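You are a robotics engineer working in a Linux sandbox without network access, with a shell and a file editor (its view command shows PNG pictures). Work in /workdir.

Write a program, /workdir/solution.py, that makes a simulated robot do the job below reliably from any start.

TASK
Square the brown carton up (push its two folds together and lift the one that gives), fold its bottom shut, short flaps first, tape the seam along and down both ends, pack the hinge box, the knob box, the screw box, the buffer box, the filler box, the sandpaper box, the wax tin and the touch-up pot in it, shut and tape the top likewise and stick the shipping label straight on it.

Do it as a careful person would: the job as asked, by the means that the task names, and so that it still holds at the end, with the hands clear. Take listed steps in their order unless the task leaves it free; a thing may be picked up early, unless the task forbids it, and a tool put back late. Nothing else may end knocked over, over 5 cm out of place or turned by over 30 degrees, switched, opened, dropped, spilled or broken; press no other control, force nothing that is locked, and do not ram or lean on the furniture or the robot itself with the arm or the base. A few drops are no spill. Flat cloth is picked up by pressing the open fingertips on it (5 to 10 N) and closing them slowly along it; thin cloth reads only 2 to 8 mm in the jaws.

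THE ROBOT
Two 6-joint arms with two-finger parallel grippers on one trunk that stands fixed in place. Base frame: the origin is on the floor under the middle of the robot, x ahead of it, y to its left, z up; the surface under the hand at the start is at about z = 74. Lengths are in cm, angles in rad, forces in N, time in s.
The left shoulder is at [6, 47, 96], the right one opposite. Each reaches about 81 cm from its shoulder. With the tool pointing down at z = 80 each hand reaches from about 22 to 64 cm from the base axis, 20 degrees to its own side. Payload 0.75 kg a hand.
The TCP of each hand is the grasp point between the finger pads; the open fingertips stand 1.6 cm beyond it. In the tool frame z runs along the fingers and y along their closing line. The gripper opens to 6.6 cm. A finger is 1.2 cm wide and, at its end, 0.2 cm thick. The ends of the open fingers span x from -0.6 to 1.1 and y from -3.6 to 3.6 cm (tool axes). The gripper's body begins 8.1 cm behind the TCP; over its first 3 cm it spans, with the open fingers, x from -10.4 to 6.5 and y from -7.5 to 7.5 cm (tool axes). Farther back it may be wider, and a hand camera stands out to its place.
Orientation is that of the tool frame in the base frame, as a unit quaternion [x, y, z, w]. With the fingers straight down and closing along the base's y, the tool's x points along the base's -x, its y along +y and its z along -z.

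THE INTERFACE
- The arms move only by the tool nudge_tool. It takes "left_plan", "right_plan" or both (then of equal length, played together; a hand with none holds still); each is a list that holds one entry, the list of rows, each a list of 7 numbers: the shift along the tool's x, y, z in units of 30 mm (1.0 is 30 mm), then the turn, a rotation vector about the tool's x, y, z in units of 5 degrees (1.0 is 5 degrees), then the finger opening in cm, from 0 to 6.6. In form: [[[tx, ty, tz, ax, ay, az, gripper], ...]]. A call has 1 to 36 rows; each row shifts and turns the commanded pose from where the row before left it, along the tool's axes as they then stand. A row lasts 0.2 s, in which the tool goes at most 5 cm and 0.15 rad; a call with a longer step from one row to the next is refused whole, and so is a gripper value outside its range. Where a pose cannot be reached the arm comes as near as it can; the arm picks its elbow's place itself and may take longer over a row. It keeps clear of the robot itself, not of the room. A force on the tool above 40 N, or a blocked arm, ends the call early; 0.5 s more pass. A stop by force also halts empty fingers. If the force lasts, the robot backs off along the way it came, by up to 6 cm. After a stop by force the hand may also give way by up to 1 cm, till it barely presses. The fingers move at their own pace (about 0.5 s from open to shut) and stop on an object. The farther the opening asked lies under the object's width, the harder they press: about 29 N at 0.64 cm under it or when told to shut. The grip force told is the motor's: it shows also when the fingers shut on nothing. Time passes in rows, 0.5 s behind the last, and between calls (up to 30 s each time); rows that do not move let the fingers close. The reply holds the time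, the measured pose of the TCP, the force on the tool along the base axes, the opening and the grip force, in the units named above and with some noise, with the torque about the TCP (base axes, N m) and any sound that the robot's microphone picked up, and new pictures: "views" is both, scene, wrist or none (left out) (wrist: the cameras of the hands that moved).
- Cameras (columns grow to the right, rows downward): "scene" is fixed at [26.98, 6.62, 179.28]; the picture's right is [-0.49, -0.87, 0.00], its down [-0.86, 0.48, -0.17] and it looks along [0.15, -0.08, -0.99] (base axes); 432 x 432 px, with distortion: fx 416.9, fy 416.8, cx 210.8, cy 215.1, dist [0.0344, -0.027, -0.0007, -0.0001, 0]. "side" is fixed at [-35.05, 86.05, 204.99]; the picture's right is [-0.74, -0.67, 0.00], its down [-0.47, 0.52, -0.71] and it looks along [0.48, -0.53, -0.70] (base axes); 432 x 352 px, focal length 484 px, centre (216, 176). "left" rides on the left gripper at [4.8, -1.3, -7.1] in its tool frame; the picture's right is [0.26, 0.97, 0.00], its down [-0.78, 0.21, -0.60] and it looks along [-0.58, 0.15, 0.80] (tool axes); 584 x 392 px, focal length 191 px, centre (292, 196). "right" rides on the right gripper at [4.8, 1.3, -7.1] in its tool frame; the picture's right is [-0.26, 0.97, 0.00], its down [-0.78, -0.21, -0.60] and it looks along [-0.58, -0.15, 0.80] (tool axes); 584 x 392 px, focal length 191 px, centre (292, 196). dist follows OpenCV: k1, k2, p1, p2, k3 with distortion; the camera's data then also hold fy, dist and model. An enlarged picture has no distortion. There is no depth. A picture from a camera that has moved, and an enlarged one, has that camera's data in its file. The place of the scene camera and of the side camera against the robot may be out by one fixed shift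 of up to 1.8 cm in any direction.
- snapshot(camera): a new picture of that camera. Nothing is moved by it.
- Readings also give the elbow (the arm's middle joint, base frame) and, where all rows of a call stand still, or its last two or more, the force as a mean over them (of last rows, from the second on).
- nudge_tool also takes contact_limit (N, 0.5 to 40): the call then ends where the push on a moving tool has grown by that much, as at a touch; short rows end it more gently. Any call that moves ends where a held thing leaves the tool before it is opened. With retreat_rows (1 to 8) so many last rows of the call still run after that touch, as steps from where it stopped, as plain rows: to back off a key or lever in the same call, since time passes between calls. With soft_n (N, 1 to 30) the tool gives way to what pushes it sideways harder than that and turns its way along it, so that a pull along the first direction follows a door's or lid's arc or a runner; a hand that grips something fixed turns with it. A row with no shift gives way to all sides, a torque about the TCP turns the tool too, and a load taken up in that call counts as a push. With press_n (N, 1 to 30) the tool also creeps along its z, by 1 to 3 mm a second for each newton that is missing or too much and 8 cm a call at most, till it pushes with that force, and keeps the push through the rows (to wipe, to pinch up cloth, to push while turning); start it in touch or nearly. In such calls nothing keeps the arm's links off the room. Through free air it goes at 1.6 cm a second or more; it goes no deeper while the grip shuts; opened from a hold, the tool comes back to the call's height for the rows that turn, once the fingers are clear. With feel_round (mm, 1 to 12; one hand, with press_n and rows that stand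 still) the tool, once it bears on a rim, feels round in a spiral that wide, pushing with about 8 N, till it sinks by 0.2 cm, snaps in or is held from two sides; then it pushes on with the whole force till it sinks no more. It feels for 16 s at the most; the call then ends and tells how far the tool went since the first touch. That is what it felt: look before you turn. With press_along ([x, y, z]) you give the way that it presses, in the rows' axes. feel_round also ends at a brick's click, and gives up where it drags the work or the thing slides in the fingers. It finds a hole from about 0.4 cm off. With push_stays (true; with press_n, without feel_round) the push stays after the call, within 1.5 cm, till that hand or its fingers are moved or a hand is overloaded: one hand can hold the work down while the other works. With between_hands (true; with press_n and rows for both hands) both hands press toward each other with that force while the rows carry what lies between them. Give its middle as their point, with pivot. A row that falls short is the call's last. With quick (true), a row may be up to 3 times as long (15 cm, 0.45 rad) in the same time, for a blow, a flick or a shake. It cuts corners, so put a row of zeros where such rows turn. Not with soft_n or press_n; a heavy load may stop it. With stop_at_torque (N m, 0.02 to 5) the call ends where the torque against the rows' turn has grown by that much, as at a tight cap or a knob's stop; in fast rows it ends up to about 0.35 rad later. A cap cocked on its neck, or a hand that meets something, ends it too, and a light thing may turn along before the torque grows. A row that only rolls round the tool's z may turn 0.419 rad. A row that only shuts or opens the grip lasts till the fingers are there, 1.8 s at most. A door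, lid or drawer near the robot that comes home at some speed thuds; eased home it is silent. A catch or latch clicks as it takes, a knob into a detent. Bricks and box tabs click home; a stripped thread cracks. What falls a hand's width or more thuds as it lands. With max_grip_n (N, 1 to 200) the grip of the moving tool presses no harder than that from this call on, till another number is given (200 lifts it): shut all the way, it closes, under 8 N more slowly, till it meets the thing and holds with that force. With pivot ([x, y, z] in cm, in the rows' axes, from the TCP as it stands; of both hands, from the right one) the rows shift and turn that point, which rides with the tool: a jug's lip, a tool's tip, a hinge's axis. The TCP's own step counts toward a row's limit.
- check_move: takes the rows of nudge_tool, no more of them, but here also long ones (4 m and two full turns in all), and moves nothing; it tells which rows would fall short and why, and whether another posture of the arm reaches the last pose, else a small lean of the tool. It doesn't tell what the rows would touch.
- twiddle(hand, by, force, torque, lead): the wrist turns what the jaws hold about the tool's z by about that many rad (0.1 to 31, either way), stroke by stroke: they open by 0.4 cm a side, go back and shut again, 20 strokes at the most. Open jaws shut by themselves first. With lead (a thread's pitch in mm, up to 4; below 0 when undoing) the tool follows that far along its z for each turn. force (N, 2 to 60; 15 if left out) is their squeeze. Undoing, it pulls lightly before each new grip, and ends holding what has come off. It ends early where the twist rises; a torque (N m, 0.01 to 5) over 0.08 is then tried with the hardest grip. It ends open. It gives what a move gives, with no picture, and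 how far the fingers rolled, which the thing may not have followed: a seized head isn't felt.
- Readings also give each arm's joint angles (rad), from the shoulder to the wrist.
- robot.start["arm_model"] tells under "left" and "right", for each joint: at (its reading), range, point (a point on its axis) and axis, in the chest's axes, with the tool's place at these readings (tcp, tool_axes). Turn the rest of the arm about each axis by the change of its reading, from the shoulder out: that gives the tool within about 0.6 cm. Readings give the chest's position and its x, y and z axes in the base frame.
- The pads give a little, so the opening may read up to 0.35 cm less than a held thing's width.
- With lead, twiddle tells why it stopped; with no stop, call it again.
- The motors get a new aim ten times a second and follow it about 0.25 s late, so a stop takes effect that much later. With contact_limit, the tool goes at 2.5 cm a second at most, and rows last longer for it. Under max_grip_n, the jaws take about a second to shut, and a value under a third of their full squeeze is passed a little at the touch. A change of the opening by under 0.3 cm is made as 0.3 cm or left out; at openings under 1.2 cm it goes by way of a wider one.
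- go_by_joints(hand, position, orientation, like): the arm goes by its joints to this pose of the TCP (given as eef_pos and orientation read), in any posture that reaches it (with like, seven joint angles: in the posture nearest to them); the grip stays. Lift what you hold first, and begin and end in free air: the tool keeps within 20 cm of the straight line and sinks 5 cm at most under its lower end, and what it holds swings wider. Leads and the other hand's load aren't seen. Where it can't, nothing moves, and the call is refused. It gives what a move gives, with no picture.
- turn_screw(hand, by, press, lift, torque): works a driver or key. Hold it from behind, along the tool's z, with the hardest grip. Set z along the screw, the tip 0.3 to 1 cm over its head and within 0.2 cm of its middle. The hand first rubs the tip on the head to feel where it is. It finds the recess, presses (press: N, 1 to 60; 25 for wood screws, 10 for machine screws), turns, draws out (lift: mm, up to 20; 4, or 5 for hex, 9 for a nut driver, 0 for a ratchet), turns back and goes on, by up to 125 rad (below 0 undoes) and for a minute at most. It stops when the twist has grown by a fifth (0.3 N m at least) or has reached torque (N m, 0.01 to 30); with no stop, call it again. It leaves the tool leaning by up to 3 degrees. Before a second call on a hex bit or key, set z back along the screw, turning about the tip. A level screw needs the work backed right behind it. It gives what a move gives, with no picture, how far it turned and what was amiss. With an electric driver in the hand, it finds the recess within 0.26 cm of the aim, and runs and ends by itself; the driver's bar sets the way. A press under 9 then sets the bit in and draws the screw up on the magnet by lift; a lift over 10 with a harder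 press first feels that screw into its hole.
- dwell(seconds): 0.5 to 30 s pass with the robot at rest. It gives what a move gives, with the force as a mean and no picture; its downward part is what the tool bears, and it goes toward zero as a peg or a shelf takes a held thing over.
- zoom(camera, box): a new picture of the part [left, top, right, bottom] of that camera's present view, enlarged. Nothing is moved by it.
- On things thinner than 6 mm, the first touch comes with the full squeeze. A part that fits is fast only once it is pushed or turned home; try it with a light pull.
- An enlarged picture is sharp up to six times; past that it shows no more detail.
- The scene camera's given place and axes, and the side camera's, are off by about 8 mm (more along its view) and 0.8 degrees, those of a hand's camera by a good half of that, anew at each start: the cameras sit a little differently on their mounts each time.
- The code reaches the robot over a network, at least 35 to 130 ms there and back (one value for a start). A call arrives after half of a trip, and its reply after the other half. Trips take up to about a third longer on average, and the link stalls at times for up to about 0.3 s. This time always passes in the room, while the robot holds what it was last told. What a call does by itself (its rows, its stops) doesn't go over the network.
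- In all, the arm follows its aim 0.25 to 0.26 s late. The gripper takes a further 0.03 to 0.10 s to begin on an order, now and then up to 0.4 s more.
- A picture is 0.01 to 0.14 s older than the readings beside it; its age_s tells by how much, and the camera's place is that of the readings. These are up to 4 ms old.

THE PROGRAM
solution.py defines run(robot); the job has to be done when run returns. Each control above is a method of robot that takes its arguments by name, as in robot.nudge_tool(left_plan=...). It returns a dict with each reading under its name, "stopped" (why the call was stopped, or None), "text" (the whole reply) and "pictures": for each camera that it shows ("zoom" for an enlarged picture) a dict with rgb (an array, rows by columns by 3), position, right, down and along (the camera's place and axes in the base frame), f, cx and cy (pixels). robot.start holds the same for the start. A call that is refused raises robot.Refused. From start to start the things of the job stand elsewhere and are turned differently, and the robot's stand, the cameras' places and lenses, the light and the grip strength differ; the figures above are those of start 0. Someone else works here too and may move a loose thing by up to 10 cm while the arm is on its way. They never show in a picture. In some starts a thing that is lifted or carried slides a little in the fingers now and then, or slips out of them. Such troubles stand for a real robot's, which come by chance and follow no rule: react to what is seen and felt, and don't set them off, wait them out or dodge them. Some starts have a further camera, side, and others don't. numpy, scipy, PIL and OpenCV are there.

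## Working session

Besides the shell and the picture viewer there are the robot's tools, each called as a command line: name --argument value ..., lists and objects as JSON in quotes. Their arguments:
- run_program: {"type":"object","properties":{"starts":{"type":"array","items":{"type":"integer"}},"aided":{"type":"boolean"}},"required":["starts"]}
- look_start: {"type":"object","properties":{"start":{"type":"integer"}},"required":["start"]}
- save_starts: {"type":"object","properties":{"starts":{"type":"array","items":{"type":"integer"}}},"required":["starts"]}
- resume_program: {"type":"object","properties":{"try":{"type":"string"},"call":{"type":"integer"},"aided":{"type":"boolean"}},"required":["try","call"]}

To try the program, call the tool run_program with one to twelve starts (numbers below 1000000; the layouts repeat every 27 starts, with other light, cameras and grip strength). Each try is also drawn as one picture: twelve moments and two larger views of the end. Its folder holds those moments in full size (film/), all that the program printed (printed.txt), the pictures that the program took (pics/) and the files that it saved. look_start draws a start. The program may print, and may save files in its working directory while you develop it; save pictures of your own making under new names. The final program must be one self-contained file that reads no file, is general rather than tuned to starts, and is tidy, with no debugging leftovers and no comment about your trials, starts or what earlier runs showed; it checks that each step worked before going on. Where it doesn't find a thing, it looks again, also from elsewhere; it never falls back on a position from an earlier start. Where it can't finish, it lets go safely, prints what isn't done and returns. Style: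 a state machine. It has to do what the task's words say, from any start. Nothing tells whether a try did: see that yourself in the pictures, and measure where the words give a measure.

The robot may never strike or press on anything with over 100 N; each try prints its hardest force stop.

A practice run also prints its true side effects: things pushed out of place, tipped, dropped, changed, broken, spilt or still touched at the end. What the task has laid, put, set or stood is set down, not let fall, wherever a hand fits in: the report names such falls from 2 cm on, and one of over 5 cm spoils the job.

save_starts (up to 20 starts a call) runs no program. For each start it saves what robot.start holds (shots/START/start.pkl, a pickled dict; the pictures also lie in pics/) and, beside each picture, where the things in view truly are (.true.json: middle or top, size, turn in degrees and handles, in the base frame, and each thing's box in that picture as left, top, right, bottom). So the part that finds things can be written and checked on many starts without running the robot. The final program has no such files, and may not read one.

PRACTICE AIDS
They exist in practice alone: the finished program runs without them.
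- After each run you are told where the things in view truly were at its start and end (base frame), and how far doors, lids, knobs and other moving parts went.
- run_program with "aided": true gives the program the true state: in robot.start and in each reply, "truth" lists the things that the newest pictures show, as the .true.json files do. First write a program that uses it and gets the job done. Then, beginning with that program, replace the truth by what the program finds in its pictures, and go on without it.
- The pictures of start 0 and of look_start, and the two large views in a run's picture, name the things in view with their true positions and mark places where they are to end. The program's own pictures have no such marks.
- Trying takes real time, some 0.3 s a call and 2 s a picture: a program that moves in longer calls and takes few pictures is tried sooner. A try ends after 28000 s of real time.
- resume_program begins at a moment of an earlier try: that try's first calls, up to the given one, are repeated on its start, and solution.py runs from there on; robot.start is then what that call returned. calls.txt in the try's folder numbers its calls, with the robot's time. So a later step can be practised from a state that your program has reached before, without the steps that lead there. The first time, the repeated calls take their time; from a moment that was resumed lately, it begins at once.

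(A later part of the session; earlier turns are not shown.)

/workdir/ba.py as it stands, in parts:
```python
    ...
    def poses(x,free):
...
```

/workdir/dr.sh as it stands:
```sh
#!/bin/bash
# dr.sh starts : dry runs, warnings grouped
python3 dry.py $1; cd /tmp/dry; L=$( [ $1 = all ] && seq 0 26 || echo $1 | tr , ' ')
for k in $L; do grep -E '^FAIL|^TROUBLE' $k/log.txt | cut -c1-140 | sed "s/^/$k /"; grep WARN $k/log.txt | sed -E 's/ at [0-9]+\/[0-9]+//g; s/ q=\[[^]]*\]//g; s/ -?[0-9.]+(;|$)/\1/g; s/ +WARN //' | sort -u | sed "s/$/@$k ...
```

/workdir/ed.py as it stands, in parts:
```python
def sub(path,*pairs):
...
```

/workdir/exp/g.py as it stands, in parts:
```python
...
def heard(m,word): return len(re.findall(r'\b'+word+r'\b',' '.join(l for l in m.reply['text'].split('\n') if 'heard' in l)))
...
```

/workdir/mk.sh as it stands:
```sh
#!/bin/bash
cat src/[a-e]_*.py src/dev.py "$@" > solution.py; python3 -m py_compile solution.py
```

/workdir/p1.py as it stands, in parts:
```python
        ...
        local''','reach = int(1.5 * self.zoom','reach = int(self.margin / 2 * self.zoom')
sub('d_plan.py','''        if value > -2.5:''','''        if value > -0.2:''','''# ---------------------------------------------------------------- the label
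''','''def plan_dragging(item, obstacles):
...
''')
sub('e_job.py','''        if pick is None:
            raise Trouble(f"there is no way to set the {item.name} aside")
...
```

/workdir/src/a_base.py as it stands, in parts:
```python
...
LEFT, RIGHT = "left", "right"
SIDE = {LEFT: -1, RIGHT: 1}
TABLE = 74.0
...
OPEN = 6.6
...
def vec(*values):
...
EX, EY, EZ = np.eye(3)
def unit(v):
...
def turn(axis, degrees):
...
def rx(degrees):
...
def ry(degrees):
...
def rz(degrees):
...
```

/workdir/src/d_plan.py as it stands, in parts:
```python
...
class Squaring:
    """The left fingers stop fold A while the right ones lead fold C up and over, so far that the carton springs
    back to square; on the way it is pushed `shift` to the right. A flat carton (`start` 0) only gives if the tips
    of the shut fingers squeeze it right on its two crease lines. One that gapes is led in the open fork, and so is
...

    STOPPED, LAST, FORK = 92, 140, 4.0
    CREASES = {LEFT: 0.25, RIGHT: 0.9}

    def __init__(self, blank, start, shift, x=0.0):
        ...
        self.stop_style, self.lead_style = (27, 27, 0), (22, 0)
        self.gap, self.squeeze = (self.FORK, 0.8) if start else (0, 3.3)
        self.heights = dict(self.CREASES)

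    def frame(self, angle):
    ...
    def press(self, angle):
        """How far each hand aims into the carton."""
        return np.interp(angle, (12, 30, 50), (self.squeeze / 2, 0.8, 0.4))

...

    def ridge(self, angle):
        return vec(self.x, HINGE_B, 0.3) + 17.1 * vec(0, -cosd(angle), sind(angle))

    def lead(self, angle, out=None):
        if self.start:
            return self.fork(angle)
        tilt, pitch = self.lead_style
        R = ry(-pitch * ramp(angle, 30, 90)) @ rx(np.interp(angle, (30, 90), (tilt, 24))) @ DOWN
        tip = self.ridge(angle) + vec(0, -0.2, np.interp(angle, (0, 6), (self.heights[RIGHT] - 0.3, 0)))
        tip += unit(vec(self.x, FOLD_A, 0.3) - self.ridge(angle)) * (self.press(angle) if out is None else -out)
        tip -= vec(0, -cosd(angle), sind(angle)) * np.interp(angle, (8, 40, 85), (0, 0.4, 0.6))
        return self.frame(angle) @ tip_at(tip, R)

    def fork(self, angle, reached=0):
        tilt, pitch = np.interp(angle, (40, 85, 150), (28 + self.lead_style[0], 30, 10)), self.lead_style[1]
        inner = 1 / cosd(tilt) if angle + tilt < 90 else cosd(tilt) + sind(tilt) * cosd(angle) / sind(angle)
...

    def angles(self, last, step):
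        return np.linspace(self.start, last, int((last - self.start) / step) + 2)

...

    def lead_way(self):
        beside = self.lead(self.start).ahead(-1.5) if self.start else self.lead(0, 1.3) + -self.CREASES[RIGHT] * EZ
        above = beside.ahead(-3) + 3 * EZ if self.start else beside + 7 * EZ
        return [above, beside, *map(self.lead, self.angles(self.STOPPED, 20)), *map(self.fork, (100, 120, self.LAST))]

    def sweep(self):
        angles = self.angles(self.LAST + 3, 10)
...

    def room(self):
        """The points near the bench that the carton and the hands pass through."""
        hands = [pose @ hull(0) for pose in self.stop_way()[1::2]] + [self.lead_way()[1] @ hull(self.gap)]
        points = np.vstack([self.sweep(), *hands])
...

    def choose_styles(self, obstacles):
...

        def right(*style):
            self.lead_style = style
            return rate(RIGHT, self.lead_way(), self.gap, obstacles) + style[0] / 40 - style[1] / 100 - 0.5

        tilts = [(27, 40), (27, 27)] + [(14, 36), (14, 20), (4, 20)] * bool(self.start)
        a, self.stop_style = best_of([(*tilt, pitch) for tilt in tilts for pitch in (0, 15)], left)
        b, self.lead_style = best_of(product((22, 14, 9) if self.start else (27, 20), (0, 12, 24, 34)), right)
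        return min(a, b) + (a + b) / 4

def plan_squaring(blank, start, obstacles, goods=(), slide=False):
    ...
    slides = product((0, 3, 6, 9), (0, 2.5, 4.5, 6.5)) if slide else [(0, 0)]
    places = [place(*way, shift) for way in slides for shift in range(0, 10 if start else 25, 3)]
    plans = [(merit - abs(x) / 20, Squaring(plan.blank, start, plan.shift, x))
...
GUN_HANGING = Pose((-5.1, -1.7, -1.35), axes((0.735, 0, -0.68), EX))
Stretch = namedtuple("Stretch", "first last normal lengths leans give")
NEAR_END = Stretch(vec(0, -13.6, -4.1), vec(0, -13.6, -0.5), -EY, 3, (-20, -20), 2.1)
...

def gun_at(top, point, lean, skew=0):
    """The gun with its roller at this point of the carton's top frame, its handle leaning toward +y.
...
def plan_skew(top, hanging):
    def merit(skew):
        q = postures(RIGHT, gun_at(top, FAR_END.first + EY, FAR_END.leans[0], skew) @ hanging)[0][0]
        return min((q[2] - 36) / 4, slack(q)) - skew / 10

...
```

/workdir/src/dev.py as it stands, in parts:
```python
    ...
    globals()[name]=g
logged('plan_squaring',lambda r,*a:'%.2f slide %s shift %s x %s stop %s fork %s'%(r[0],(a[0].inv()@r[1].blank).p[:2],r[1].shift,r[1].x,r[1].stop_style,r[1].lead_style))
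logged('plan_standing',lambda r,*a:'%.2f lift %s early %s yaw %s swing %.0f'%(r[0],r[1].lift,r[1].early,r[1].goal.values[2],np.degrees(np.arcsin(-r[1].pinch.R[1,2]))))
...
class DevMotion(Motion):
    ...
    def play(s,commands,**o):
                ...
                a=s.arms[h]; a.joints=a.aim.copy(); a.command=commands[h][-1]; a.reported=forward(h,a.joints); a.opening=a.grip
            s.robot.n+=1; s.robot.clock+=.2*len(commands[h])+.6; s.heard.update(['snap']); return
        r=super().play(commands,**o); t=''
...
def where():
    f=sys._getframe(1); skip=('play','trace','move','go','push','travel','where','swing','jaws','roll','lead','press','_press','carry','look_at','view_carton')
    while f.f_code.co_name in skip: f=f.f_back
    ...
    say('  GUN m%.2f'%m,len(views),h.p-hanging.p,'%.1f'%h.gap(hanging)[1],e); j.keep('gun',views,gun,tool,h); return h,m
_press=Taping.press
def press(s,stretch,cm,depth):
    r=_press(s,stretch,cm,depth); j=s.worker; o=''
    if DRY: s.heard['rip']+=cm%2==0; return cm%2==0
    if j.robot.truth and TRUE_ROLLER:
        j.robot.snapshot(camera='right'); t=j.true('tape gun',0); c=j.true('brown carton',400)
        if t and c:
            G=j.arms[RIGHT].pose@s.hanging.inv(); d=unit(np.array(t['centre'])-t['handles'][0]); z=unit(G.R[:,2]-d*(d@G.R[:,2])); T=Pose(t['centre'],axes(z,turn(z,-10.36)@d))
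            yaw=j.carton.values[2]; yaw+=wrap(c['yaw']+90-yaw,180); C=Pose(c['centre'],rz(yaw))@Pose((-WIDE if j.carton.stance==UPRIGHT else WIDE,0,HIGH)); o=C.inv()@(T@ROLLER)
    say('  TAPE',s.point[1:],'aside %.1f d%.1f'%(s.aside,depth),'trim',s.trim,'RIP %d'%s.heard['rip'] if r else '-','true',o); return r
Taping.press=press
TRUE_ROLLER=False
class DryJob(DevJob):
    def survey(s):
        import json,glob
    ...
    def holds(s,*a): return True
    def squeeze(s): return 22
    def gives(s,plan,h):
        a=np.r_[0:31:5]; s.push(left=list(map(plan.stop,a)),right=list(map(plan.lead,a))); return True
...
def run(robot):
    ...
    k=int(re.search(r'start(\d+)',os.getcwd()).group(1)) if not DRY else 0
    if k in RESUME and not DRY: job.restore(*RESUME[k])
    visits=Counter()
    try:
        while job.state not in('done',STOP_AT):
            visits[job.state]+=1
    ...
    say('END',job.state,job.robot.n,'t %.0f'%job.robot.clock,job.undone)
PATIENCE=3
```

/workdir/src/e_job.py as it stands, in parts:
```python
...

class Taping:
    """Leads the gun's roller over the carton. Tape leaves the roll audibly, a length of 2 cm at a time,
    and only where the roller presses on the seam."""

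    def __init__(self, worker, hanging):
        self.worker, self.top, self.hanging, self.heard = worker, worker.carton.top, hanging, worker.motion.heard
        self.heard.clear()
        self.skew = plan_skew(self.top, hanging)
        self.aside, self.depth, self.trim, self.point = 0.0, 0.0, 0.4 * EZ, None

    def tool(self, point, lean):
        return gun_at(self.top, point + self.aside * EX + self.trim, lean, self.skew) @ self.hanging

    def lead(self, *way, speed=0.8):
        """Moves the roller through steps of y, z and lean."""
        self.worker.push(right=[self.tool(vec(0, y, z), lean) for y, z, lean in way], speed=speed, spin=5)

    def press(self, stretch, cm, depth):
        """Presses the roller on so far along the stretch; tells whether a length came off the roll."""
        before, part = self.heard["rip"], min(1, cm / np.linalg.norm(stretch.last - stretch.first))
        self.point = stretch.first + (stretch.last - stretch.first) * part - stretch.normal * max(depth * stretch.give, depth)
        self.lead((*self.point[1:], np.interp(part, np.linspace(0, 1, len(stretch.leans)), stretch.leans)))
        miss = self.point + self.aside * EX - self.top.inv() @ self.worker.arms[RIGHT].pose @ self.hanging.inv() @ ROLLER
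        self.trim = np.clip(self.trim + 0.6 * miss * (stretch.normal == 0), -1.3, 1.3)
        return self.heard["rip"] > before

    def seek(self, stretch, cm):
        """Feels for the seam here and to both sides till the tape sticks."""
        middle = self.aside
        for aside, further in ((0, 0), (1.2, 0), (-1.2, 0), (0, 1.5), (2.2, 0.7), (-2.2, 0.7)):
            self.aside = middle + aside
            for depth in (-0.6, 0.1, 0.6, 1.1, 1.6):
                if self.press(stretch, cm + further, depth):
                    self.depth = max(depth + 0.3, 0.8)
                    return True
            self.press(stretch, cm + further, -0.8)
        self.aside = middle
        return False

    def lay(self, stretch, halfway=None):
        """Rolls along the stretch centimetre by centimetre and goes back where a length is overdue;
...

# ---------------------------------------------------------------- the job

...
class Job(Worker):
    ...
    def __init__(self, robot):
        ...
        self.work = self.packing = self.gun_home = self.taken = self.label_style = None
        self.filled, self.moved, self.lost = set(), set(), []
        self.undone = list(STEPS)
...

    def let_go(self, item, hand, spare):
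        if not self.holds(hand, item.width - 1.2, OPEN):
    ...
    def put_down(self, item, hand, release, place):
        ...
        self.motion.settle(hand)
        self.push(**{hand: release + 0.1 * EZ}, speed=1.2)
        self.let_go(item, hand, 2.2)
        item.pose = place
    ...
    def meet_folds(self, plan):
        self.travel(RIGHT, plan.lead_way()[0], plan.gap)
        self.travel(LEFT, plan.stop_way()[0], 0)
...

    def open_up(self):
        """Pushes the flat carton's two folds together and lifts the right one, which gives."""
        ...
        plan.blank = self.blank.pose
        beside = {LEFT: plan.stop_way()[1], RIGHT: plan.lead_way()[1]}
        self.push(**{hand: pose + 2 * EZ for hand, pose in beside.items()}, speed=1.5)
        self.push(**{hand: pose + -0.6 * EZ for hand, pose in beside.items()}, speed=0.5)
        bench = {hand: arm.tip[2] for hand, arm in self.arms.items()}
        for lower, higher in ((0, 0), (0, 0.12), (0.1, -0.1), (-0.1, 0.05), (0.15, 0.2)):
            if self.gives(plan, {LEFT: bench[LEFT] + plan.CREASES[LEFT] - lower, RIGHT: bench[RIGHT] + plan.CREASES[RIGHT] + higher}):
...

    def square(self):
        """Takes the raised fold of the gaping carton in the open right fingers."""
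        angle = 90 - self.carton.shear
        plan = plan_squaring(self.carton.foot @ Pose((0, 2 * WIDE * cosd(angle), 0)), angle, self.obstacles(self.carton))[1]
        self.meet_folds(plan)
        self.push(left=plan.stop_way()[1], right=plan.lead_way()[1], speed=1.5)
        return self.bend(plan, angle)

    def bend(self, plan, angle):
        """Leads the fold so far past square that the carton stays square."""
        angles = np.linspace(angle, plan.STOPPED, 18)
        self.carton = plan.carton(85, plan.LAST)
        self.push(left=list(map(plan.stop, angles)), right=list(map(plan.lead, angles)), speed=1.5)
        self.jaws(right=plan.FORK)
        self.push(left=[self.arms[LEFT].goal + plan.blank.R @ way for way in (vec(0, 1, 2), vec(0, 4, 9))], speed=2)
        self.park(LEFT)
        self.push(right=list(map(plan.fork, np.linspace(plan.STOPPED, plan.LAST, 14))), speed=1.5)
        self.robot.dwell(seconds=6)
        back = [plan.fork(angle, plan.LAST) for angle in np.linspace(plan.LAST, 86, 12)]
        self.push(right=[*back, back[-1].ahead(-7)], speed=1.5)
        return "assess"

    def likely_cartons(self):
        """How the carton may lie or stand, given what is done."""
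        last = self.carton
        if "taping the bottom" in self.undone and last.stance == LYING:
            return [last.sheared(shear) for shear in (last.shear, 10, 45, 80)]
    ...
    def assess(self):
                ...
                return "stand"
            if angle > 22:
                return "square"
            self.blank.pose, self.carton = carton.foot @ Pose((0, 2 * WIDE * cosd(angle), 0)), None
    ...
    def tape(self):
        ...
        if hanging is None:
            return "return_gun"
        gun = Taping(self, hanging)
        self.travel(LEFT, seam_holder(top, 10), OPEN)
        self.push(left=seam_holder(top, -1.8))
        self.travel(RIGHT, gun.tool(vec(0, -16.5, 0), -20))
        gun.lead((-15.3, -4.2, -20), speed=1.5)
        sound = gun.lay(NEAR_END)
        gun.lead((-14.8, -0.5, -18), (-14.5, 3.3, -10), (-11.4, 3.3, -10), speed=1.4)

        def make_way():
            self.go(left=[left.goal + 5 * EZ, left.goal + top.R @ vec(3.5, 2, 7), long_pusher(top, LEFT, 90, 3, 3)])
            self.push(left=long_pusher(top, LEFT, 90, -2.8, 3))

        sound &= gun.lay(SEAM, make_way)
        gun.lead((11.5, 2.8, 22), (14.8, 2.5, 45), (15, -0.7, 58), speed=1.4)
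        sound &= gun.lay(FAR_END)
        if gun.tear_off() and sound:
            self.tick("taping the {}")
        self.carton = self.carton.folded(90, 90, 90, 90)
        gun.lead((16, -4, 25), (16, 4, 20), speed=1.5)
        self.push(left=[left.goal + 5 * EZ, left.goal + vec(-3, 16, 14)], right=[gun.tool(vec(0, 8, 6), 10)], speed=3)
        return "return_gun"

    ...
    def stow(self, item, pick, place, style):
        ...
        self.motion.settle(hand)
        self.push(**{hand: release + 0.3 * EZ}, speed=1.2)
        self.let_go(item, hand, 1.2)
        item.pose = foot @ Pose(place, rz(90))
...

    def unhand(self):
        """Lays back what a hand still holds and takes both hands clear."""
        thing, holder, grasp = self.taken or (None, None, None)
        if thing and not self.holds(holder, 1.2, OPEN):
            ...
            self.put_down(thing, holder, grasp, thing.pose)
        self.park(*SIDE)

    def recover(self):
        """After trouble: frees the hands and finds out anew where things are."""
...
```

View /workdir/v/a.png

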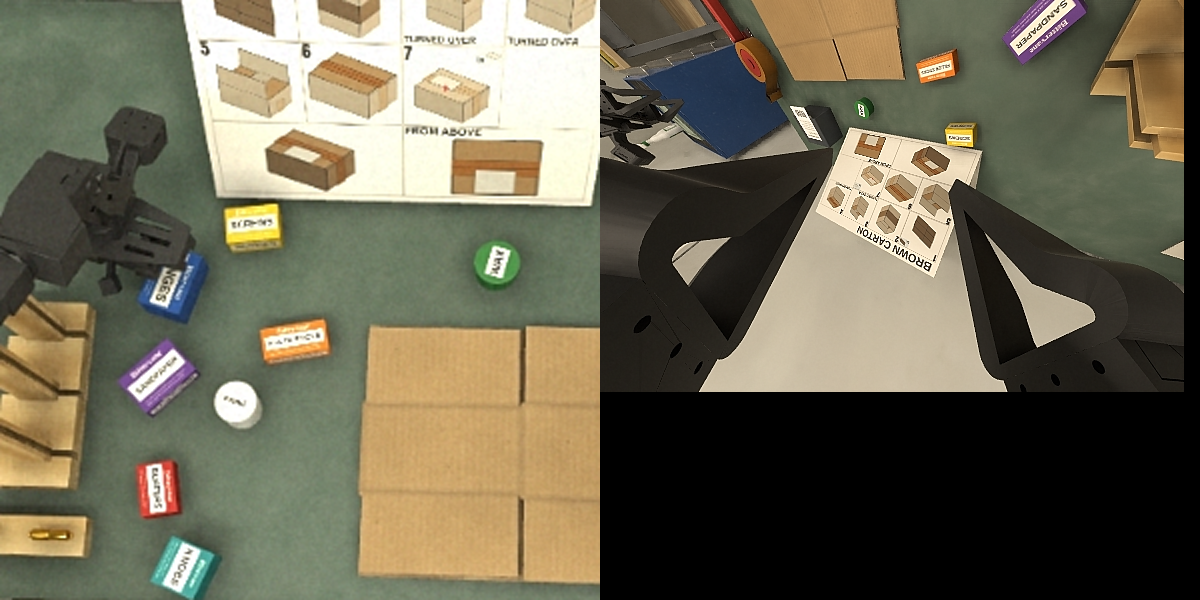

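```bash
cd /workdir && cp -r src src_c13 && cat ed.py && cat > e1.py <<'E'
from ed import sub
sub('d_plan.py',
('    back to square; on the way','    CREASES = {LEFT'),
'''    back to square; on the way it is pushed `shift` to the right. A flat carton only gives if the tips of the shut
    fingers squeeze it right on its two crease lines; one that gapes is met at the angle `start`."""

    STOPPED, LAST = 92, 137
''',
'''        self.gap, self.squeeze = (self.FORK, 0.8) if start else (0, 3.3)
''','',
'(self.squeeze / 2, 0.8, 0.4))','(0.8 if self.start else 1.65, 0.8, 0.4))',
('    def ridge(self, angle):','    def angles(self, last, step):'),
'''    def lead(self, angle, out=None):
        tilt, pitch = self.lead_style
        along = vec(0, -cosd(angle), sind(angle))
        ridge = vec(self.x, HINGE_B, 0.3) + 17.1 * along
        R = ry(-pitch * ramp(angle, 30, 90)) @ rx(np.interp(angle, (30, 90, 150), (tilt, 24, 18))) @ DOWN
        under = 0.8 * ramp(angle, self.start + 16, self.start + 4) if self.start else 0
        tip = ridge + vec(0, -0.2, np.interp(angle, (0, 6), (self.heights[RIGHT] - 0.3, 0)) - under)
        tip += unit(vec(self.x, FOLD_A, 0.3) - ridge) * (self.press(angle) if out is None else -out)
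        tip -= along * np.interp(angle, (8, 40, 85, 105, 135), (0, 0.4, 0.9, 0.9, 0.2))
        return self.frame(self.LAST if self.bent else angle) @ tip_at(tip, R)

''',
'''        self.heights = dict(self.CREASES)
''','''        self.heights, self.bent = dict(self.CREASES), False
''',
('    def lead_way(self):','    def sweep(self):'),
'''    def lead_way(self):
        beside = self.lead(self.start, 1.8) if self.start else self.lead(0, 1.3) + -self.CREASES[RIGHT] * EZ
        return [beside + 7 * EZ, beside, *map(self.lead, self.angles(self.LAST, 20))]

''',
'@ hull(self.gap)]','@ hull(0)]',
'rate(RIGHT, self.lead_way(), self.gap, obstacles)','rate(RIGHT, self.lead_way(), 0, obstacles)',
'''        tilts = [(27, 40), (27, 27)] + [(14, 36), (14, 20), (4, 20)] * bool(self.start)
''','''        tilts = [(27, 40), (27, 27)] + [(14, 36), (14, 20)] * bool(self.start)
''',
'product((22, 14, 9) if self.start else (27, 20), (0, 12, 24, 34))','product((27, 20), (0, 12, 24, 34))',
'range(0, 10 if start else 25, 3)','range(0, 25, 3)',
('Stretch = namedtuple(','def gun_at('),
'''Stretch = namedtuple("Stretch", "first last normal depth leans lengths")
NEAR_END = Stretch(vec(0, -13.6, -3.5), vec(0, -13.6, -0.5), -EY, 1.9, (-20, -20), 2)
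SEAM = Stretch(vec(0, -11.5, 1.4), vec(0, 11.5, 1.4), EZ, 0.8, (-12, -12, -5, 16), 14)
FAR_END = Stretch(vec(0, 13.6, -0.6), vec(0, 13.6, -3.6), EY, 2.2, (66, 66), 17)


''',
'min((q[2] - 36) / 4, slack(q)) - skew / 10','min((q[2] - 36) / 3, slack(q)) - skew / 10',
)
sub('e_job.py',
('class Taping:','# ---------------------------------------------------------------- the job'),
'''class Taping:
    """Leads the gun's roller over the carton and presses the tape on centimetre by centimetre. It leaves the roll
    audibly, a length of 2 cm at a time, and only where the roller presses on the seam."""

    def __init__(self, worker, hanging):
        self.worker, self.top, self.hanging, self.heard = worker, worker.carton.top, hanging, worker.motion.heard
        self.skew = plan_skew(self.top, hanging)
        self.aside, self.deeper, self.trim = 0.0, 0.0, 0.4 * EZ
        self.lengths, self.silent, self.broken = 0, 2, False

    def tool(self, point, lean):
        return gun_at(self.top, point + self.aside * EX + self.trim, lean, self.skew) @ self.hanging

    def lead(self, *way, speed=1.4):
        """Moves the roller through steps of point and lean."""
        self.heard.clear()
        self.worker.push(right=[self.tool(vec(*point), lean) for point, lean in way], speed=speed, spin=5)

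    def correct(self, point, share):
        """Trims the commands by this share of what the roller is off the point."""
        roller = self.top.inv() @ self.worker.arms[RIGHT].pose @ self.hanging.inv() @ ROLLER
        self.trim = np.clip(self.trim + share * (point + self.aside * EX - roller), -2.2, 2.2)

    def press(self, stretch, cm):
        """Presses the roller on so far along the stretch; tells whether a length came off the roll."""
        part = cm / np.linalg.norm(stretch.last - stretch.first)
        point, lean = stretch.first + (stretch.last - stretch.first) * part, np.interp(part, np.linspace(0, 1, len(stretch.leans)), stretch.leans)
        eased, pressed = point + 0.3 * stretch.normal, point - stretch.normal * stretch.depth * (1 + self.deeper)
        self.lead((eased, lean), (eased, lean), (pressed, lean), speed=1.5)
        self.correct(point, 0.5 * (stretch.normal == 0))
        if self.heard["snap"]:
            self.broken |= self.lengths > 1
            self.lengths *= self.broken
        self.lengths += bool(self.heard["rip"])
        self.silent = 0 if self.heard["rip"] else self.silent + 1
        return self.silent == 0

    def seek(self, stretch, cm):
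        """Presses harder and to both sides till the tape sticks."""
        aside, deeper = self.aside, self.deeper
        for shift, more in ((0, 0.4), (1.1, 0.3), (-1.1, 0.3), (0, 0.75), (2, 0.4), (-2, 0.4)):
            self.aside, self.deeper = aside + shift, max(deeper, more)
            if self.press(stretch, cm):
                return True
        self.aside, self.deeper, self.silent = aside, deeper, 0
        return False

    def lay(self, stretch, halfway=None):
        """Tapes the stretch; goes back where a length is overdue."""
        length, cm, self.deeper = round(np.linalg.norm(stretch.last - stretch.first)), 0, 0
        self.lead((stretch.first + 1.2 * stretch.normal, stretch.leans[0]))
        self.correct(stretch.first + 1.2 * stretch.normal, 0.7)
        while cm <= length:
            if halfway and cm > length / 2:
                halfway = halfway()
            if not self.press(stretch, cm) and self.silent > 2:
                back = max(cm - 1, 0)
                cm = back if self.seek(stretch, back) else cm
            cm += 1
        if self.lengths < stretch.lengths and self.silent:
            self.seek(stretch, length + 0.4)

    def tear_off(self):
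        """Tips the blade onto the tape; tells whether it is cut."""
        for lean in (50, 43, 36, 29, 22):
            self.lead((FAR_END.last + vec(0, -1.5, 0.4), lean), speed=0.8)
            if self.heard["snap"] and not self.heard["rip"]:
                return True
        return False


''',
('        self.travel(RIGHT, gun.tool(vec(0, -16.5, 0), -20))','        return "return_gun"\n\n    def return_gun'),
'''        self.travel(RIGHT, gun.tool(vec(0, -16.5, 0), -20))
        gun.lay(NEAR_END)
        gun.lead(((0, -14.8, -0.5), -18), ((0, -14.5, 3.3), -10))

        def make_way():
            self.go(left=[left.goal + 5 * EZ, left.goal + top.R @ vec(3.5, 2, 7), long_pusher(top, LEFT, 90, 3, 3)])
            self.push(left=long_pusher(top, LEFT, 90, -2.8, 3))

        gun.lay(SEAM, make_way)
        gun.lead(((0, 11.5, 2.8), 22), ((0, 14.8, 2.5), 50))
        gun.lay(FAR_END)
        self.passes[self.carton.stance] += 1
        if gun.tear_off() and not gun.broken and gun.lengths > FAR_END.lengths - self.passes[self.carton.stance]:
            self.tick("taping the {}")
        self.carton = self.carton.folded(90, 90, 90, 90)
        gun.lead(((0, 16, -3.5), 25), ((0, 16, 4), 20))
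        self.push(left=[left.goal + 5 * EZ, left.goal + vec(-3, 16, 14)], right=[gun.tool(vec(0, 8, 6), 10)], speed=3)
''',
'self.filled, self.moved, self.lost = set(), set(), []','self.filled, self.moved, self.lost, self.passes = set(), set(), [], Counter()',
'plan.lead_way()[0], plan.gap)','plan.lead_way()[0], 0)',
('        beside = {LEFT: plan.stop_way()[1], RIGHT','        for lower, higher in'),
'''        beside = {LEFT: plan.stop_way()[1], RIGHT: plan.lead_way()[1]}
        bench = self.feel_bench(beside)
''',
'''    def open_up(self):''',
'''    def feel_bench(self, poses):
        """Lowers the fingertips at these poses till the bench holds them back; returns their heights."""
        self.push(**{hand: pose + 2 * EZ for hand, pose in poses.items()}, speed=1.5)
        sinking = dict(poses)
        for depth in (0.1, 0.4, 0.7):
            self.push(**{hand: pose + -depth * EZ for hand, pose in sinking.items()}, speed=0.5)
            sinking = {hand: pose for hand, pose in sinking.items()
                       if self.arms[hand].force[2] + 30 * (self.arms[hand].pose.p - self.arms[hand].goal.p)[2] < 24}
            if not sinking:
                break
        return {hand: self.arms[hand].tip[2] for hand in poses}

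    def open_up(self):''',
('    def square(self):','    def likely_cartons(self):'),
'''    def square(self):
        """Pushes the folds of a carton that gapes already further together."""
        angle = 87 - self.carton.shear
        blank = self.carton.foot @ Pose((0, 2 * WIDE * sind(self.carton.shear), 0))
        plan = plan_squaring(blank, angle, self.obstacles(self.carton, *self.items.values()), self.items.values())[1]
        self.make_room(plan.room())
        self.meet_folds(plan)
        plan.heights[LEFT] += self.feel_bench({LEFT: plan.stop_way()[1]})[LEFT] - TABLE
        self.push(left=plan.stop(angle, 1.3), right=plan.lead_way()[1], speed=1.5)
        self.push(left=plan.stop(angle), right=plan.lead(angle), speed=0.6)
        return self.bend(plan, angle)

    def bend(self, plan, angle):
        """Leads the fold so far past square that the carton stays square."""
        angles = np.linspace(angle, plan.STOPPED, 18)
        self.carton = plan.carton(85, plan.LAST)
        self.push(left=list(map(plan.stop, angles)), right=list(map(plan.lead, angles)), speed=1.5)
        self.push(left=[self.arms[LEFT].goal + plan.blank.R @ way for way in (vec(0, 1, 2), vec(0, 4, 9))], speed=2)
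        self.park(LEFT)
        self.push(right=list(map(plan.lead, np.linspace(plan.STOPPED, plan.LAST, 14))), speed=1.5)
        self.robot.dwell(seconds=7)
        plan.bent = True
        self.push(right=[*map(plan.lead, np.linspace(plan.LAST, 84, 12)), plan.lead(84).ahead(-7)], speed=1.5)
        return "assess"

''',
'            if angle > 22:\n','            if angle > 13:\n',
'''        self.push(**{hand: release + 0.1 * EZ}, speed=1.2)
''','''        self.lower(hand, release + 0.1 * EZ)
''',
'''        self.push(**{hand: release + 0.3 * EZ}, speed=1.2)
''','''        self.lower(hand, release + 0.3 * EZ)
''',
'''    def let_go(self, item, hand, spare):''',
'''    def lower(self, hand, release):
        """Goes down to the release, or till the load stands, as it may have slid in the fingers."""
        self.push(**{hand: release + 3 * EZ}, speed=1.5)
        self.motion.move(**{hand: release}, speed=0.5, free=False, contact_limit=22)

    def let_go(self, item, hand, spare):''',
('        thing, holder, grasp = self.taken or (None, None, None)','        self.park(*SIDE)\n\n    def recover'),
'''        holder = self.holder()
        free = [hand for hand in SIDE if hand != holder]
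        self.jaws(**{hand: np.clip(round(self.arms[hand].opening + 1.2, 1), 3, OPEN) for hand in free}, max_grip_n=200)
        for hand in SIDE:
            self.draw_back(hand)
        self.park(*free)
        if self.holder():
            thing, holder, grasp = self.taken
            if thing is self.gun:
                self.return_gun()
            else:
                self.put_down(thing, holder, grasp, thing.pose)
''',
'''    def unhand(self):''',
'''    def holder(self):
        """The hand that holds something, if any; notes a thing that has slipped out as lost."""
        if self.taken:
            thing, hand, _ = self.taken
            if self.holds(hand, 1.2, OPEN):
                return hand
            thing.pose = on_table(*self.arms[hand].tip[:2], thing.yaw)
            self.arms[hand].load = self.taken = None
            self.on_bench.append(thing)
            self.lost.append(thing)
        return None

    def unhand(self):''',
)
sub('dev.py',
('_press=Taping.press','TRUE_ROLLER=False'),
'''_press=Taping.press
def press(s,stretch,cm):
    r=_press(s,stretch,cm); j=s.worker; o=''; snap='SNAP' if s.heard['snap'] else ''
    if DRY:
        r=(cm%2==0) and (stretch is not SEAM or cm>0) or stretch is SEAM and cm==23; r=r if stretch is not FAR_END else cm%2==1; s.lengths+=r; s.silent*=not r; return r
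    if j.robot.truth and TRUE_ROLLER and (stretch is not SEAM or cm in(0,12,23) or s.silent>1):
        j.robot.snapshot(camera='right'); t=j.true('tape gun',0); c=j.true('brown carton',400)
        if t and c:
            G=j.arms[RIGHT].pose@s.hanging.inv(); d=unit(np.array(t['centre'])-t['handles'][0]); z=unit(G.R[:,2]-d*(d@G.R[:,2])); T=Pose(t['centre'],axes(z,turn(z,-10.36)@d))
            yaw=j.carton.values[2]; yaw+=wrap(c['yaw']+90-yaw,180); C=Pose(c['centre'],rz(yaw))@Pose((-WIDE if j.carton.stance==UPRIGHT else WIDE,0,HIGH)); o=C.inv()@(T@ROLLER)
            a=C.R.T@T.R[:,0]; o='%.1f,%.1f,%.1f,L%.0f'%(*o,np.degrees(np.arctan2(-a[1],-a[2])))
    say('  TAPE','NSF'[[stretch is x for x in(NEAR_END,SEAM,FAR_END)].index(True)],'%g'%cm,'%.1f'%s.aside,'%.2f'%s.deeper,'RIP' if r else '-',s.lengths,snap or '.',o or '.','trim',s.trim); return r
Taping.press=press
''',
"stop %s fork %s'","stop %s lead %s'",
"    def squeeze(s): return 22","    def squeeze(s): return 22\n    def lower(s,h,r): s.push(**{h:r})",
"s.heard.update(['snap']); return","s.heard.update(['snap']*(sys._getframe(5).f_code.co_name=='tear_off' or sys._getframe(6).f_code.co_name=='tear_off')); return",
"'press','_press',","'press','_press','lower',",
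)
E
python3 e1.py && ./mk.sh && sed -n 1,25p ed.py >/dev/null && ./dr.sh 2,17 | grep -v stow: | head -30; tail -3 /tmp/dry/2/log.txt | cut -c1-200
```

```text
def sub(path,*pairs):
    s=open('/workdir/src/'+path).read()
    for a,b in zip(pairs[::2],pairs[1::2]):
        if isinstance(a,tuple):
            assert s.count(a[0])==1,(a[0],s.count(a[0])); i=s.index(a[0]); j=s.index(a[1],i+1) if a[1] else len(s); s=s[:i]+b+s[j:]
        else:
            assert s.count(a)==1,(a,s.count(a)); s=s.replace(a,b)
    open('/workdir/src/'+path,'w').write(s)
17 FAIL stand 50 ValueError('call stack is not deep enough') Traceback (most recent call last):
2 FAIL stand 50 ValueError('call stack is not deep enough') Traceback (most recent call last):
stand:2010 left/robot's stand: 2 17
ValueError: call stack is not deep enough

END stand 50 t 109 ['shutting the bottom', 'taping the bottom', 'turning the carton over', 'packing', 'shutting the top', 'taping the top', 'labelling']
```

```bash
cd /workdir && cat > e2.py <<'E'
from ed import sub
sub('dev.py',
"s.heard.update(['snap']*(sys._getframe(5).f_code.co_name=='tear_off' or sys._getframe(6).f_code.co_name=='tear_off')); return","s.heard.update(['snap']*where().startswith('tear_off')); return",
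"    def squeeze(s):\n        F=","""    def bend(s,plan,angle):
        k=SABOTAGE.pop(s.number,None)
        if k: plan.LAST=96; s.robot.dwell=lambda seconds: s.robot.__getattr__('dwell')(seconds=k)
        try: return super().bend(plan,angle)
        finally: vars(s.robot).pop('dwell',None)
    def squeeze(s):
        F=""",
"    if k in RESUME and not DRY:","    job.number=k\n    if k in RESUME and not DRY:",
"while job.state not in('done',STOP_AT):","while job.state not in('done',STOP_AT) and job.robot.clock<CUT:",
"PATIENCE=3","PATIENCE=3\nCUT=1250\nSABOTAGE={}",
)
sub('e_job.py',"self.broken |= self.lengths > 1\n            self.lengths *= self.broken","self.broken |= 1 < self.lengths < FAR_END.lengths\n            self.lengths *= self.lengths > 1")
E
python3 e2.py && ./mk.sh && ./dr.sh 2,17,6 | grep -v stow: | head -30; tail -1 /tmp/dry/2/log.txt | cut -c1-200
cat > tp.sh <<'E'
#!/bin/bash
# tp.sh run start : compact tape passes
awk '/^STATE tape/{printf "\n @%s ",$3;k=""} /^  TAPE/{if($2!=k){printf " %s:",$2;k=$2;c=-1}; v=$4"/"$5; if($3!=c+1)printf "<%s>",$3; c=$3; if(v!=w&&!(v=="0.0/0.00"&&$3==0))printf "(%s)",v; w=v; printf "%s%s",($6=="RIP"?"*":"-"),($8=="SNAP"?"S":""); if($9!="."&&T)printf "[%s]",$9; n=$7} /^STATE return_gun/{printf " =%s",n} /^TROUBLE/{printf " TROUBLE "} END{print ""}' T=$3 $(ls -d runs/$1*_start$2|tail -1)/log.txt
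E
cat > sm.sh <<'E'
#!/bin/bash
# sm.sh runprefix : short summary
for d in $(ls -d runs/$1*_start* | sort -t t -k3 -n); do echo "== ${d#runs/} $(awk '/^STATE/{if($2!=p){if(c>1)printf "x%d",c; printf " %s",$2;c=0};c++;p=$2}' $d/log.txt | sed 's/ survey//; s/ fold_short fold_long/ FOLD/g; s/ fetch_gun tape return_gun check_seam/ TAPE/g; s/ take_label lay_label press_label finish/ LABEL/; s/ open_up assess/ OPEN/g; s/ recover/ R/g' | cut -c1-300) | $(grep -E '^END' $d/log.txt | cut -d' ' -f2-5) | wall $(grep 'CARTON assess lying' $d/log.txt | sed -E 's/.*wall \[([0-9]*).*/\1/' | head -6| tr '\n' ' ')"; grep -E "^TROUBLE|^FAIL|NOTE${2:+|$2}" $d/log.txt | grep -vE "NOTE.*(passed its limit|heard: snap, rip)" | sed 's/ (the readings are.*//; s/the force on the tool passed its limit at//; s/stopped in //' | cut -c1-130 | head -${3:-5}; done
E
chmod +x sm.sh tp.sh; printf 'TRUE_ROLLER=True\nSABOTAGE={28:7,39:.5}\n' > x.py; ./mk.sh x.py
```

```text
stand:2010 left/robot's stand: 2 17
take_label:2253 right/shipping label: 2 17 6
turn_over:2159 right slack: 6
turn_over:2162 right slack: 6
END done 513 t 1105 []
```

```bash
cd /workdir && ./mk.sh && time ./dr.sh all | grep -v stow: | head -50; for k in 16 26 6 15 11 22 24; do echo "$k: $(grep WARN /tmp/dry/$k/log.txt | grep -E 'turn_over|lay:|tape:|press:|lead' | cut -c8-120 | head -3 | tr '\n' '|')"; done
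```

```text
drag:1830 left/buffer box: 7
drag:1830 left/filler box: 26
drag:1830 left/screw box: 15
fetch_gun:2071 right/tape gun: 8 11 16 25 26
pick:1848 left/sandpaper box: 8
stand:2010 left/robot's stand: 2 3 4 5 8 9 12 17 18 19 22 23 24 25
take_label:2253 right/shipping label: 0 1 2 3 4 5 6 7 8 9 10 11 13 14 15 17 18 21 22 23 24
turn_over:2159 right slack: 6 15
turn_over:2159 right/shipping label: 22
turn_over:2159 right/tape gun: 16 26
turn_over:2162 right slack: 6 15
turn_over:2162 right/tape gun: 16 26
16: turn_over:2159 right/tape gun -0.2 at 2/3|turn_over:2162 right/tape gun 0.1 at 0/4|
26: turn_over:2159 right/tape gun -0.2 at 2/3|turn_over:2162 right/tape gun 0.1 at 0/4|
6: turn_over:2159 right slack -0 at 2/3 q=[12. 70. 48. 80. 108. -30.]|turn_over:2162 right slack 1 at 0/4 q=[12. 69. 50. 80. 107. -31.]|
15: turn_over:2159 right slack -0 at 2/3 q=[12. 70. 48. 80. 108. -30.]|turn_over:2162 right slack 1 at 0/4 q=[12. 69. 50. 80. 107. -31.]|
11: 
22: turn_over:2159 right/shipping label 0.2 at 1/3|
24: 
real	5m18.372s
user	10m25.071s
sys	0m1.465s
```

```bash
cd /workdir && ./mk.sh x.py
```

```text
(no output)
```

run_program --starts '[27,28,30,32,33,35,38,39,43,44,49,51]' --aided true

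```text
start 27: the program ran to its end; ended at 1262 s after 729 calls; force stops 0; side effects: kit sponge was dropped, not set down; sandpaper box was let fall 6 cm into its place; picture: runs/089_start27/film.png
truly, at the start (base frame, cm): brown carton middle [41.0, -13.5, 74.2], turned -90.0 degrees; hinge box middle [32.4, 3.3, 75.8], turned 84.0 degrees; brown carton inside top [36.5, -13.5, 82.8], turned -90.0 degrees; knob box middle [61.9, 24.4, 76.0], turned -104.0 degrees; screw box middle [50.0, 20.0, 75.4], turned 102.0 degrees; buffer box middle [42.2, 18.4, 75.1], turned 163.0 degrees; filler box middle [48.0, 10.0, 75.1], turned -100.0 degrees; sandpaper box middle [31.8, 15.8, 75.2], turned -106.0 degrees; wax tin middle [60.7, 8.6, 75.3], turned -54.0 degrees; touch-up pot middle [63.3, -11.2, 76.0], turned 9.0 degrees; shipping label middle [65.5, -38.0, 81.5], turned -90.0 degrees; end rail middle [39.0, 32.5, 84.3], turned -90.0 degrees; middle rail middle [45.5, 32.5, 84.3], turned -90.0 degrees; brown carton back bottom flap middle [31.6, -30.5, 75.2], turned to 0.0 degrees (shut 90.0, open 0.0); brown carton back wall middle [41.0, -30.5, 75.2], turned to 178.0 degrees (shut 90.0, open 0.0); brown carton front bottom flap middle [31.6, -13.5, 74.2], turned to 0.0 degrees (shut 90.0, open 0.0)
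truly, at the end (base frame, cm): brown carton middle [41.1, 0.1, 79.2], turned -84.0 degrees; hinge box middle [61.8, 43.8, 75.8], turned -3.0 degrees; brown carton inside top [32.4, -0.8, 74.8], turned -84.0 degrees; knob box middle [61.9, 24.4, 76.0], turned -104.0 degrees; screw box middle [50.0, 20.0, 75.4], turned 102.0 degrees; buffer box middle [42.2, 18.4, 75.1], turned 163.0 degrees; filler box middle [35.9, 6.6, 75.9], turned 98.0 degrees; sandpaper box middle [31.7, 15.5, 75.2], turned -87.0 degrees; wax tin middle [60.7, 8.6, 75.3], turned -54.0 degrees; touch-up pot middle [63.3, -11.2, 76.0], turned 9.0 degrees; shipping label middle [65.5, -38.0, 81.5], turned -90.0 degrees; brown carton left wall middle [31.1, 10.9, 79.3], turned to 87.7 degrees (shut 90.0, open 0.0); brown carton left top flap middle [31.1, 11.1, 88.3], turned to -1.4 degrees (shut 90.0, open 0.0); brown carton left bottom flap middle [31.7, 6.7, 74.6], turned to 90.1 degrees (shut 90.0, open 0.0); pin hinge middle [30.5, 29.7, 76.0], turned -90.0 degrees; end rail middle [39.0, 32.5, 84.3], turned -90.0 degrees
truly, parts that move: brown carton back bottom flap turns from 90 (shut) to 0 (open) degrees: 0 at the start, -2.5 to 90.7 on the way, 90.3 at the end; brown carton back wall turns from 90 (shut) to 0 (open) degrees: 178 at the start, 45 to 178 on the way, 92.3 at the end; brown carton front bottom flap turns from 90 (shut) to 0 (open) degrees: 0 at the start, -1.4 to 90.7 on the way, 89.8 at the end; brown carton left bottom flap turns from 90 (shut) to 0 (open) degrees: 0 at the start, 0 to 172 on the way, 90.1 at the end; brown carton right bottom flap turns from 90 (shut) to 0 (open) degrees: -0 at the start, -0 to 172 on the way, 101.8 at the end; brown carton right wall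 turns from 90 (shut) to 0 (open) degrees: 2 at the start, 2 to 135 on the way, 87.7 at the end; brown carton back top flap turns from 90 (shut) to 0 (open) degrees: 0 at the start, -0.2 to 0 on the way, -0.2 at the end; brown carton right top flap turns from 90 (shut) to 0 (open) degrees: -0 at the start, -0 to 0.6 on the way, 0.6 at the end

start 28: the program ran to its end; ended at 568 s after 271 calls; force stops 0; side effects: none; picture: runs/089_start28/film.png
truly, at the start (base frame, cm): brown carton middle [41.0, -3.5, 74.2], turned -90.0 degrees; hinge box middle [53.2, 28.5, 75.8], turned -135.0 degrees; brown carton inside top [36.5, -3.5, 82.8], turned -90.0 degrees; knob box middle [30.6, 30.6, 76.0], turned 10.0 degrees; screw box middle [56.7, 14.4, 75.4], turned 150.0 degrees; buffer box middle [44.0, 25.9, 75.1], turned 17.0 degrees; filler box middle [35.1, 19.7, 75.1], turned 167.0 degrees; sandpaper box middle [65.5, 31.8, 75.2], turned 60.0 degrees; wax tin middle [64.8, 9.2, 75.3], turned -169.0 degrees; touch-up pot middle [44.4, 33.7, 76.0], turned 79.0 degrees; shipping label middle [65.5, -28.0, 81.5], turned -90.0 degrees; middle rail middle [45.5, 42.5, 84.3], turned -90.0 degrees; end rail middle [39.0, 42.5, 84.3], turned -90.0 degrees; end rail middle [52.0, 42.5, 84.3], turned -90.0 degrees; brown carton left bottom flap middle [32.0, 0.0, 74.9], turned to 0.0 degrees (shut 90.0, open 0.0); brown carton front bottom flap middle [31.6, -3.5, 74.2], turned to 0.0 degrees (shut 90.0, open 0.0)
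truly, at the end (base frame, cm): brown carton middle [40.7, -11.3, 74.2], turned -96.0 degrees; hinge box middle [53.2, 28.5, 75.8], turned -135.0 degrees; brown carton inside top [36.2, -10.8, 82.8], turned -96.0 degrees; knob box middle [30.6, 30.6, 76.0], turned 10.0 degrees; screw box middle [56.7, 14.4, 75.4], turned 150.0 degrees; buffer box middle [44.0, 25.9, 75.1], turned 17.0 degrees; filler box middle [62.4, 42.6, 75.1], turned 176.0 degrees; sandpaper box middle [65.5, 31.8, 75.2], turned 60.0 degrees; wax tin middle [64.8, 9.2, 75.3], turned -169.0 degrees; touch-up pot middle [44.4, 33.7, 76.0], turned 79.0 degrees; shipping label middle [65.5, -28.0, 81.5], turned -90.0 degrees; brown carton back bottom flap middle [30.7, -16.0, 90.4], turned to 1.2 degrees (shut 90.0, open 0.0); brown carton back wall middle [40.0, -17.1, 90.5], turned to 110.0 degrees (shut 90.0, open 0.0); end rail middle [39.0, 42.5, 84.3], turned -90.0 degrees; brown carton right bottom flap middle [30.1, -25.3, 82.3], turned to -0.4 degrees (shut 90.0, open 0.0); brown carton right wall middle [39.0, -26.3, 82.3], turned to 70.0 degrees (shut 90.0, open 0.0)
truly, parts that move: brown carton left bottom flap turns from 90 (shut) to 0 (open) degrees: 0 at the start, 0 to 0.2 on the way, 0.2 at the end; brown carton front bottom flap turns from 90 (shut) to 0 (open) degrees: 0 at the start, 0 to 2.9 on the way, 1.2 at the end; brown carton back bottom flap turns from 90 (shut) to 0 (open) degrees: 0 at the start, 0 to 9.3 on the way, 1.2 at the end; brown carton right bottom flap turns from 90 (shut) to 0 (open) degrees: -0 at the start, -0.4 to -0 on the way, -0.4 at the end; brown carton back wall turns from 90 (shut) to 0 (open) degrees: 178 at the start, 45 to 178 on the way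, 110 at the end; brown carton right top flap turns from 90 (shut) to 0 (open) degrees: -0 at the start, -0 to -0 on the way, -0 at the end; brown carton back top flap turns from 90 (shut) to 0 (open) degrees: 0 at the start, 0 to 0.2 on the way, 0.2 at the end; brown carton right wall turns from 90 (shut) to 0 (open) degrees: 2 at the start, 2 to 135 on the way, 70 at the end

start 30: the program ran to its end; ended at 1308 s after 687 calls; force stops 0; side effects: kit carton front top is still touched; kit gun is still touched; picture: runs/089_start30/film.png
truly, at the start (base frame, cm): brown carton middle [36.4, -2.0, 74.2], turned -87.0 degrees; hinge box middle [32.7, 17.6, 75.8], turned -41.0 degrees; brown carton inside top [31.9, -2.3, 82.8], turned -87.0 degrees; knob box middle [35.3, 30.6, 76.0], turned 110.0 degrees; screw box middle [41.1, 19.9, 75.4], turned 84.0 degrees; buffer box middle [48.2, 21.7, 75.1], turned -13.0 degrees; filler box middle [61.9, 7.3, 75.1], turned -67.0 degrees; sandpaper box middle [45.5, 33.6, 75.2], turned 173.0 degrees; wax tin middle [61.7, -6.9, 75.3], turned 124.0 degrees; touch-up pot middle [60.0, 35.7, 76.0], turned -13.0 degrees; shipping label middle [68.3, -30.5, 81.5], turned -102.0 degrees; end rail middle [39.0, 42.5, 84.3], turned -90.0 degrees; brown carton back wall middle [37.4, -19.0, 75.2], turned to 178.0 degrees (shut 90.0, open 0.0); brown carton back bottom flap middle [28.0, -19.5, 75.2], turned to 0.0 degrees (shut 90.0, open 0.0); middle rail middle [45.5, 42.5, 84.3], turned -90.0 degrees; brown carton front bottom flap middle [27.0, -2.6, 74.2], turned to 0.0 degrees (shut 90.0, open 0.0)
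truly, at the end (base frame, cm): brown carton middle [42.1, -2.1, 79.2], turned -35.0 degrees; brown carton inside top [37.1, -9.2, 74.8], turned -35.0 degrees; knob box middle [33.1, -11.1, 76.6], turned 52.0 degrees; screw box middle [38.8, -6.5, 79.3], turned -33.0 degrees; buffer box middle [42.3, -16.9, 75.8], turned -39.0 degrees; filler box middle [46.3, -10.5, 75.8], turned -39.0 degrees; sandpaper box middle [32.1, -2.3, 76.0], turned 149.0 degrees; wax tin middle [27.3, -7.1, 76.0], turned -136.0 degrees; touch-up pot middle [37.5, -13.5, 76.6], turned -110.0 degrees; shipping label middle [68.3, -30.5, 81.5], turned -102.0 degrees; brown carton front top flap middle [39.6, -5.6, 84.3], turned to 90.2 degrees (shut 90.0, open 0.0); brown carton left top flap middle [30.9, -4.7, 83.9], turned to 90.0 degrees (shut 90.0, open 0.0); red tape gun middle [17.6, 5.6, 88.8], turned -44.0 degrees; brown carton back top flap middle [34.9, -13.0, 84.4], turned to 89.2 degrees (shut 90.0, open 0.0); brown carton left wall middle [27.3, -2.3, 79.2], turned to 88.8 degrees (shut 90.0, open 0.0); brown carton front bottom flap middle [39.6, -5.6, 74.2], turned to 90.0 degrees (shut 90.0, open 0.0)
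truly, parts that move: brown carton back wall turns from 90 (shut) to 0 (open) degrees: 178 at the start, 45 to 178 on the way, 91.2 at the end; brown carton back bottom flap turns from 90 (shut) to 0 (open) degrees: 0 at the start, -2.5 to 90.7 on the way, 90.2 at the end; brown carton front bottom flap turns from 90 (shut) to 0 (open) degrees: 0 at the start, -1.3 to 90.7 on the way, 90 at the end; brown carton left wall turns from 90 (shut) to 0 (open) degrees: 2 at the start, 2 to 90.9 on the way, 88.8 at the end; brown carton left bottom flap turns from 90 (shut) to 0 (open) degrees: 0 at the start, -1.3 to 172 on the way, 89.7 at the end; brown carton back top flap turns from 90 (shut) to 0 (open) degrees: 0 at the start, 0 to 90.3 on the way, 89.2 at the end; brown carton right top flap turns from 90 (shut) to 0 (open) degrees: -0 at the start, -0 to 144 on the way, 90 at the end; brown carton left top flap turns from 90 (shut) to 0 (open) degrees: 0 at the start, -0.2 to 141 on the way, 90 at the end

start 32: the program ran to its end; ended at 294 s after 162 calls; force stops 4, the hardest at 42 N; side effects: none; picture: runs/089_start32/film.png
truly, at the start (base frame, cm): brown carton middle [38.2, -15.1, 74.2], turned -81.0 degrees; hinge box middle [32.6, 6.7, 75.8], turned 67.0 degrees; brown carton inside top [33.8, -15.7, 82.8], turned -81.0 degrees; knob box middle [31.7, 17.4, 76.0], turned -95.0 degrees; screw box middle [42.0, 2.9, 75.4], turned -90.0 degrees; buffer box middle [41.9, 14.5, 75.1], turned 49.0 degrees; filler box middle [49.8, 4.8, 75.1], turned 4.0 degrees; sandpaper box middle [53.0, 18.5, 75.2], turned -65.0 degrees; wax tin middle [64.3, -24.8, 75.3], turned 6.0 degrees; touch-up pot middle [65.4, 27.2, 76.0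], turned -12.0 degrees; shipping label middle [68.1, -35.9, 81.5], turned -102.0 degrees; brown carton left wall middle [37.7, -11.6, 74.9], turned to 2.0 degrees (shut 90.0, open 0.0); brown carton left bottom flap middle [28.8, -12.9, 74.9], turned to 0.0 degrees (shut 90.0, open 0.0); brown carton front bottom flap middle [28.9, -16.5, 74.2], turned to 0.0 degrees (shut 90.0, open 0.0); brown carton left top flap middle [46.6, -10.3, 74.9], turned to 0.0 degrees (shut 90.0, open 0.0); brown carton front top flap middle [47.5, -13.7, 74.2], turned to 0.0 degrees (shut 90.0, open 0.0)
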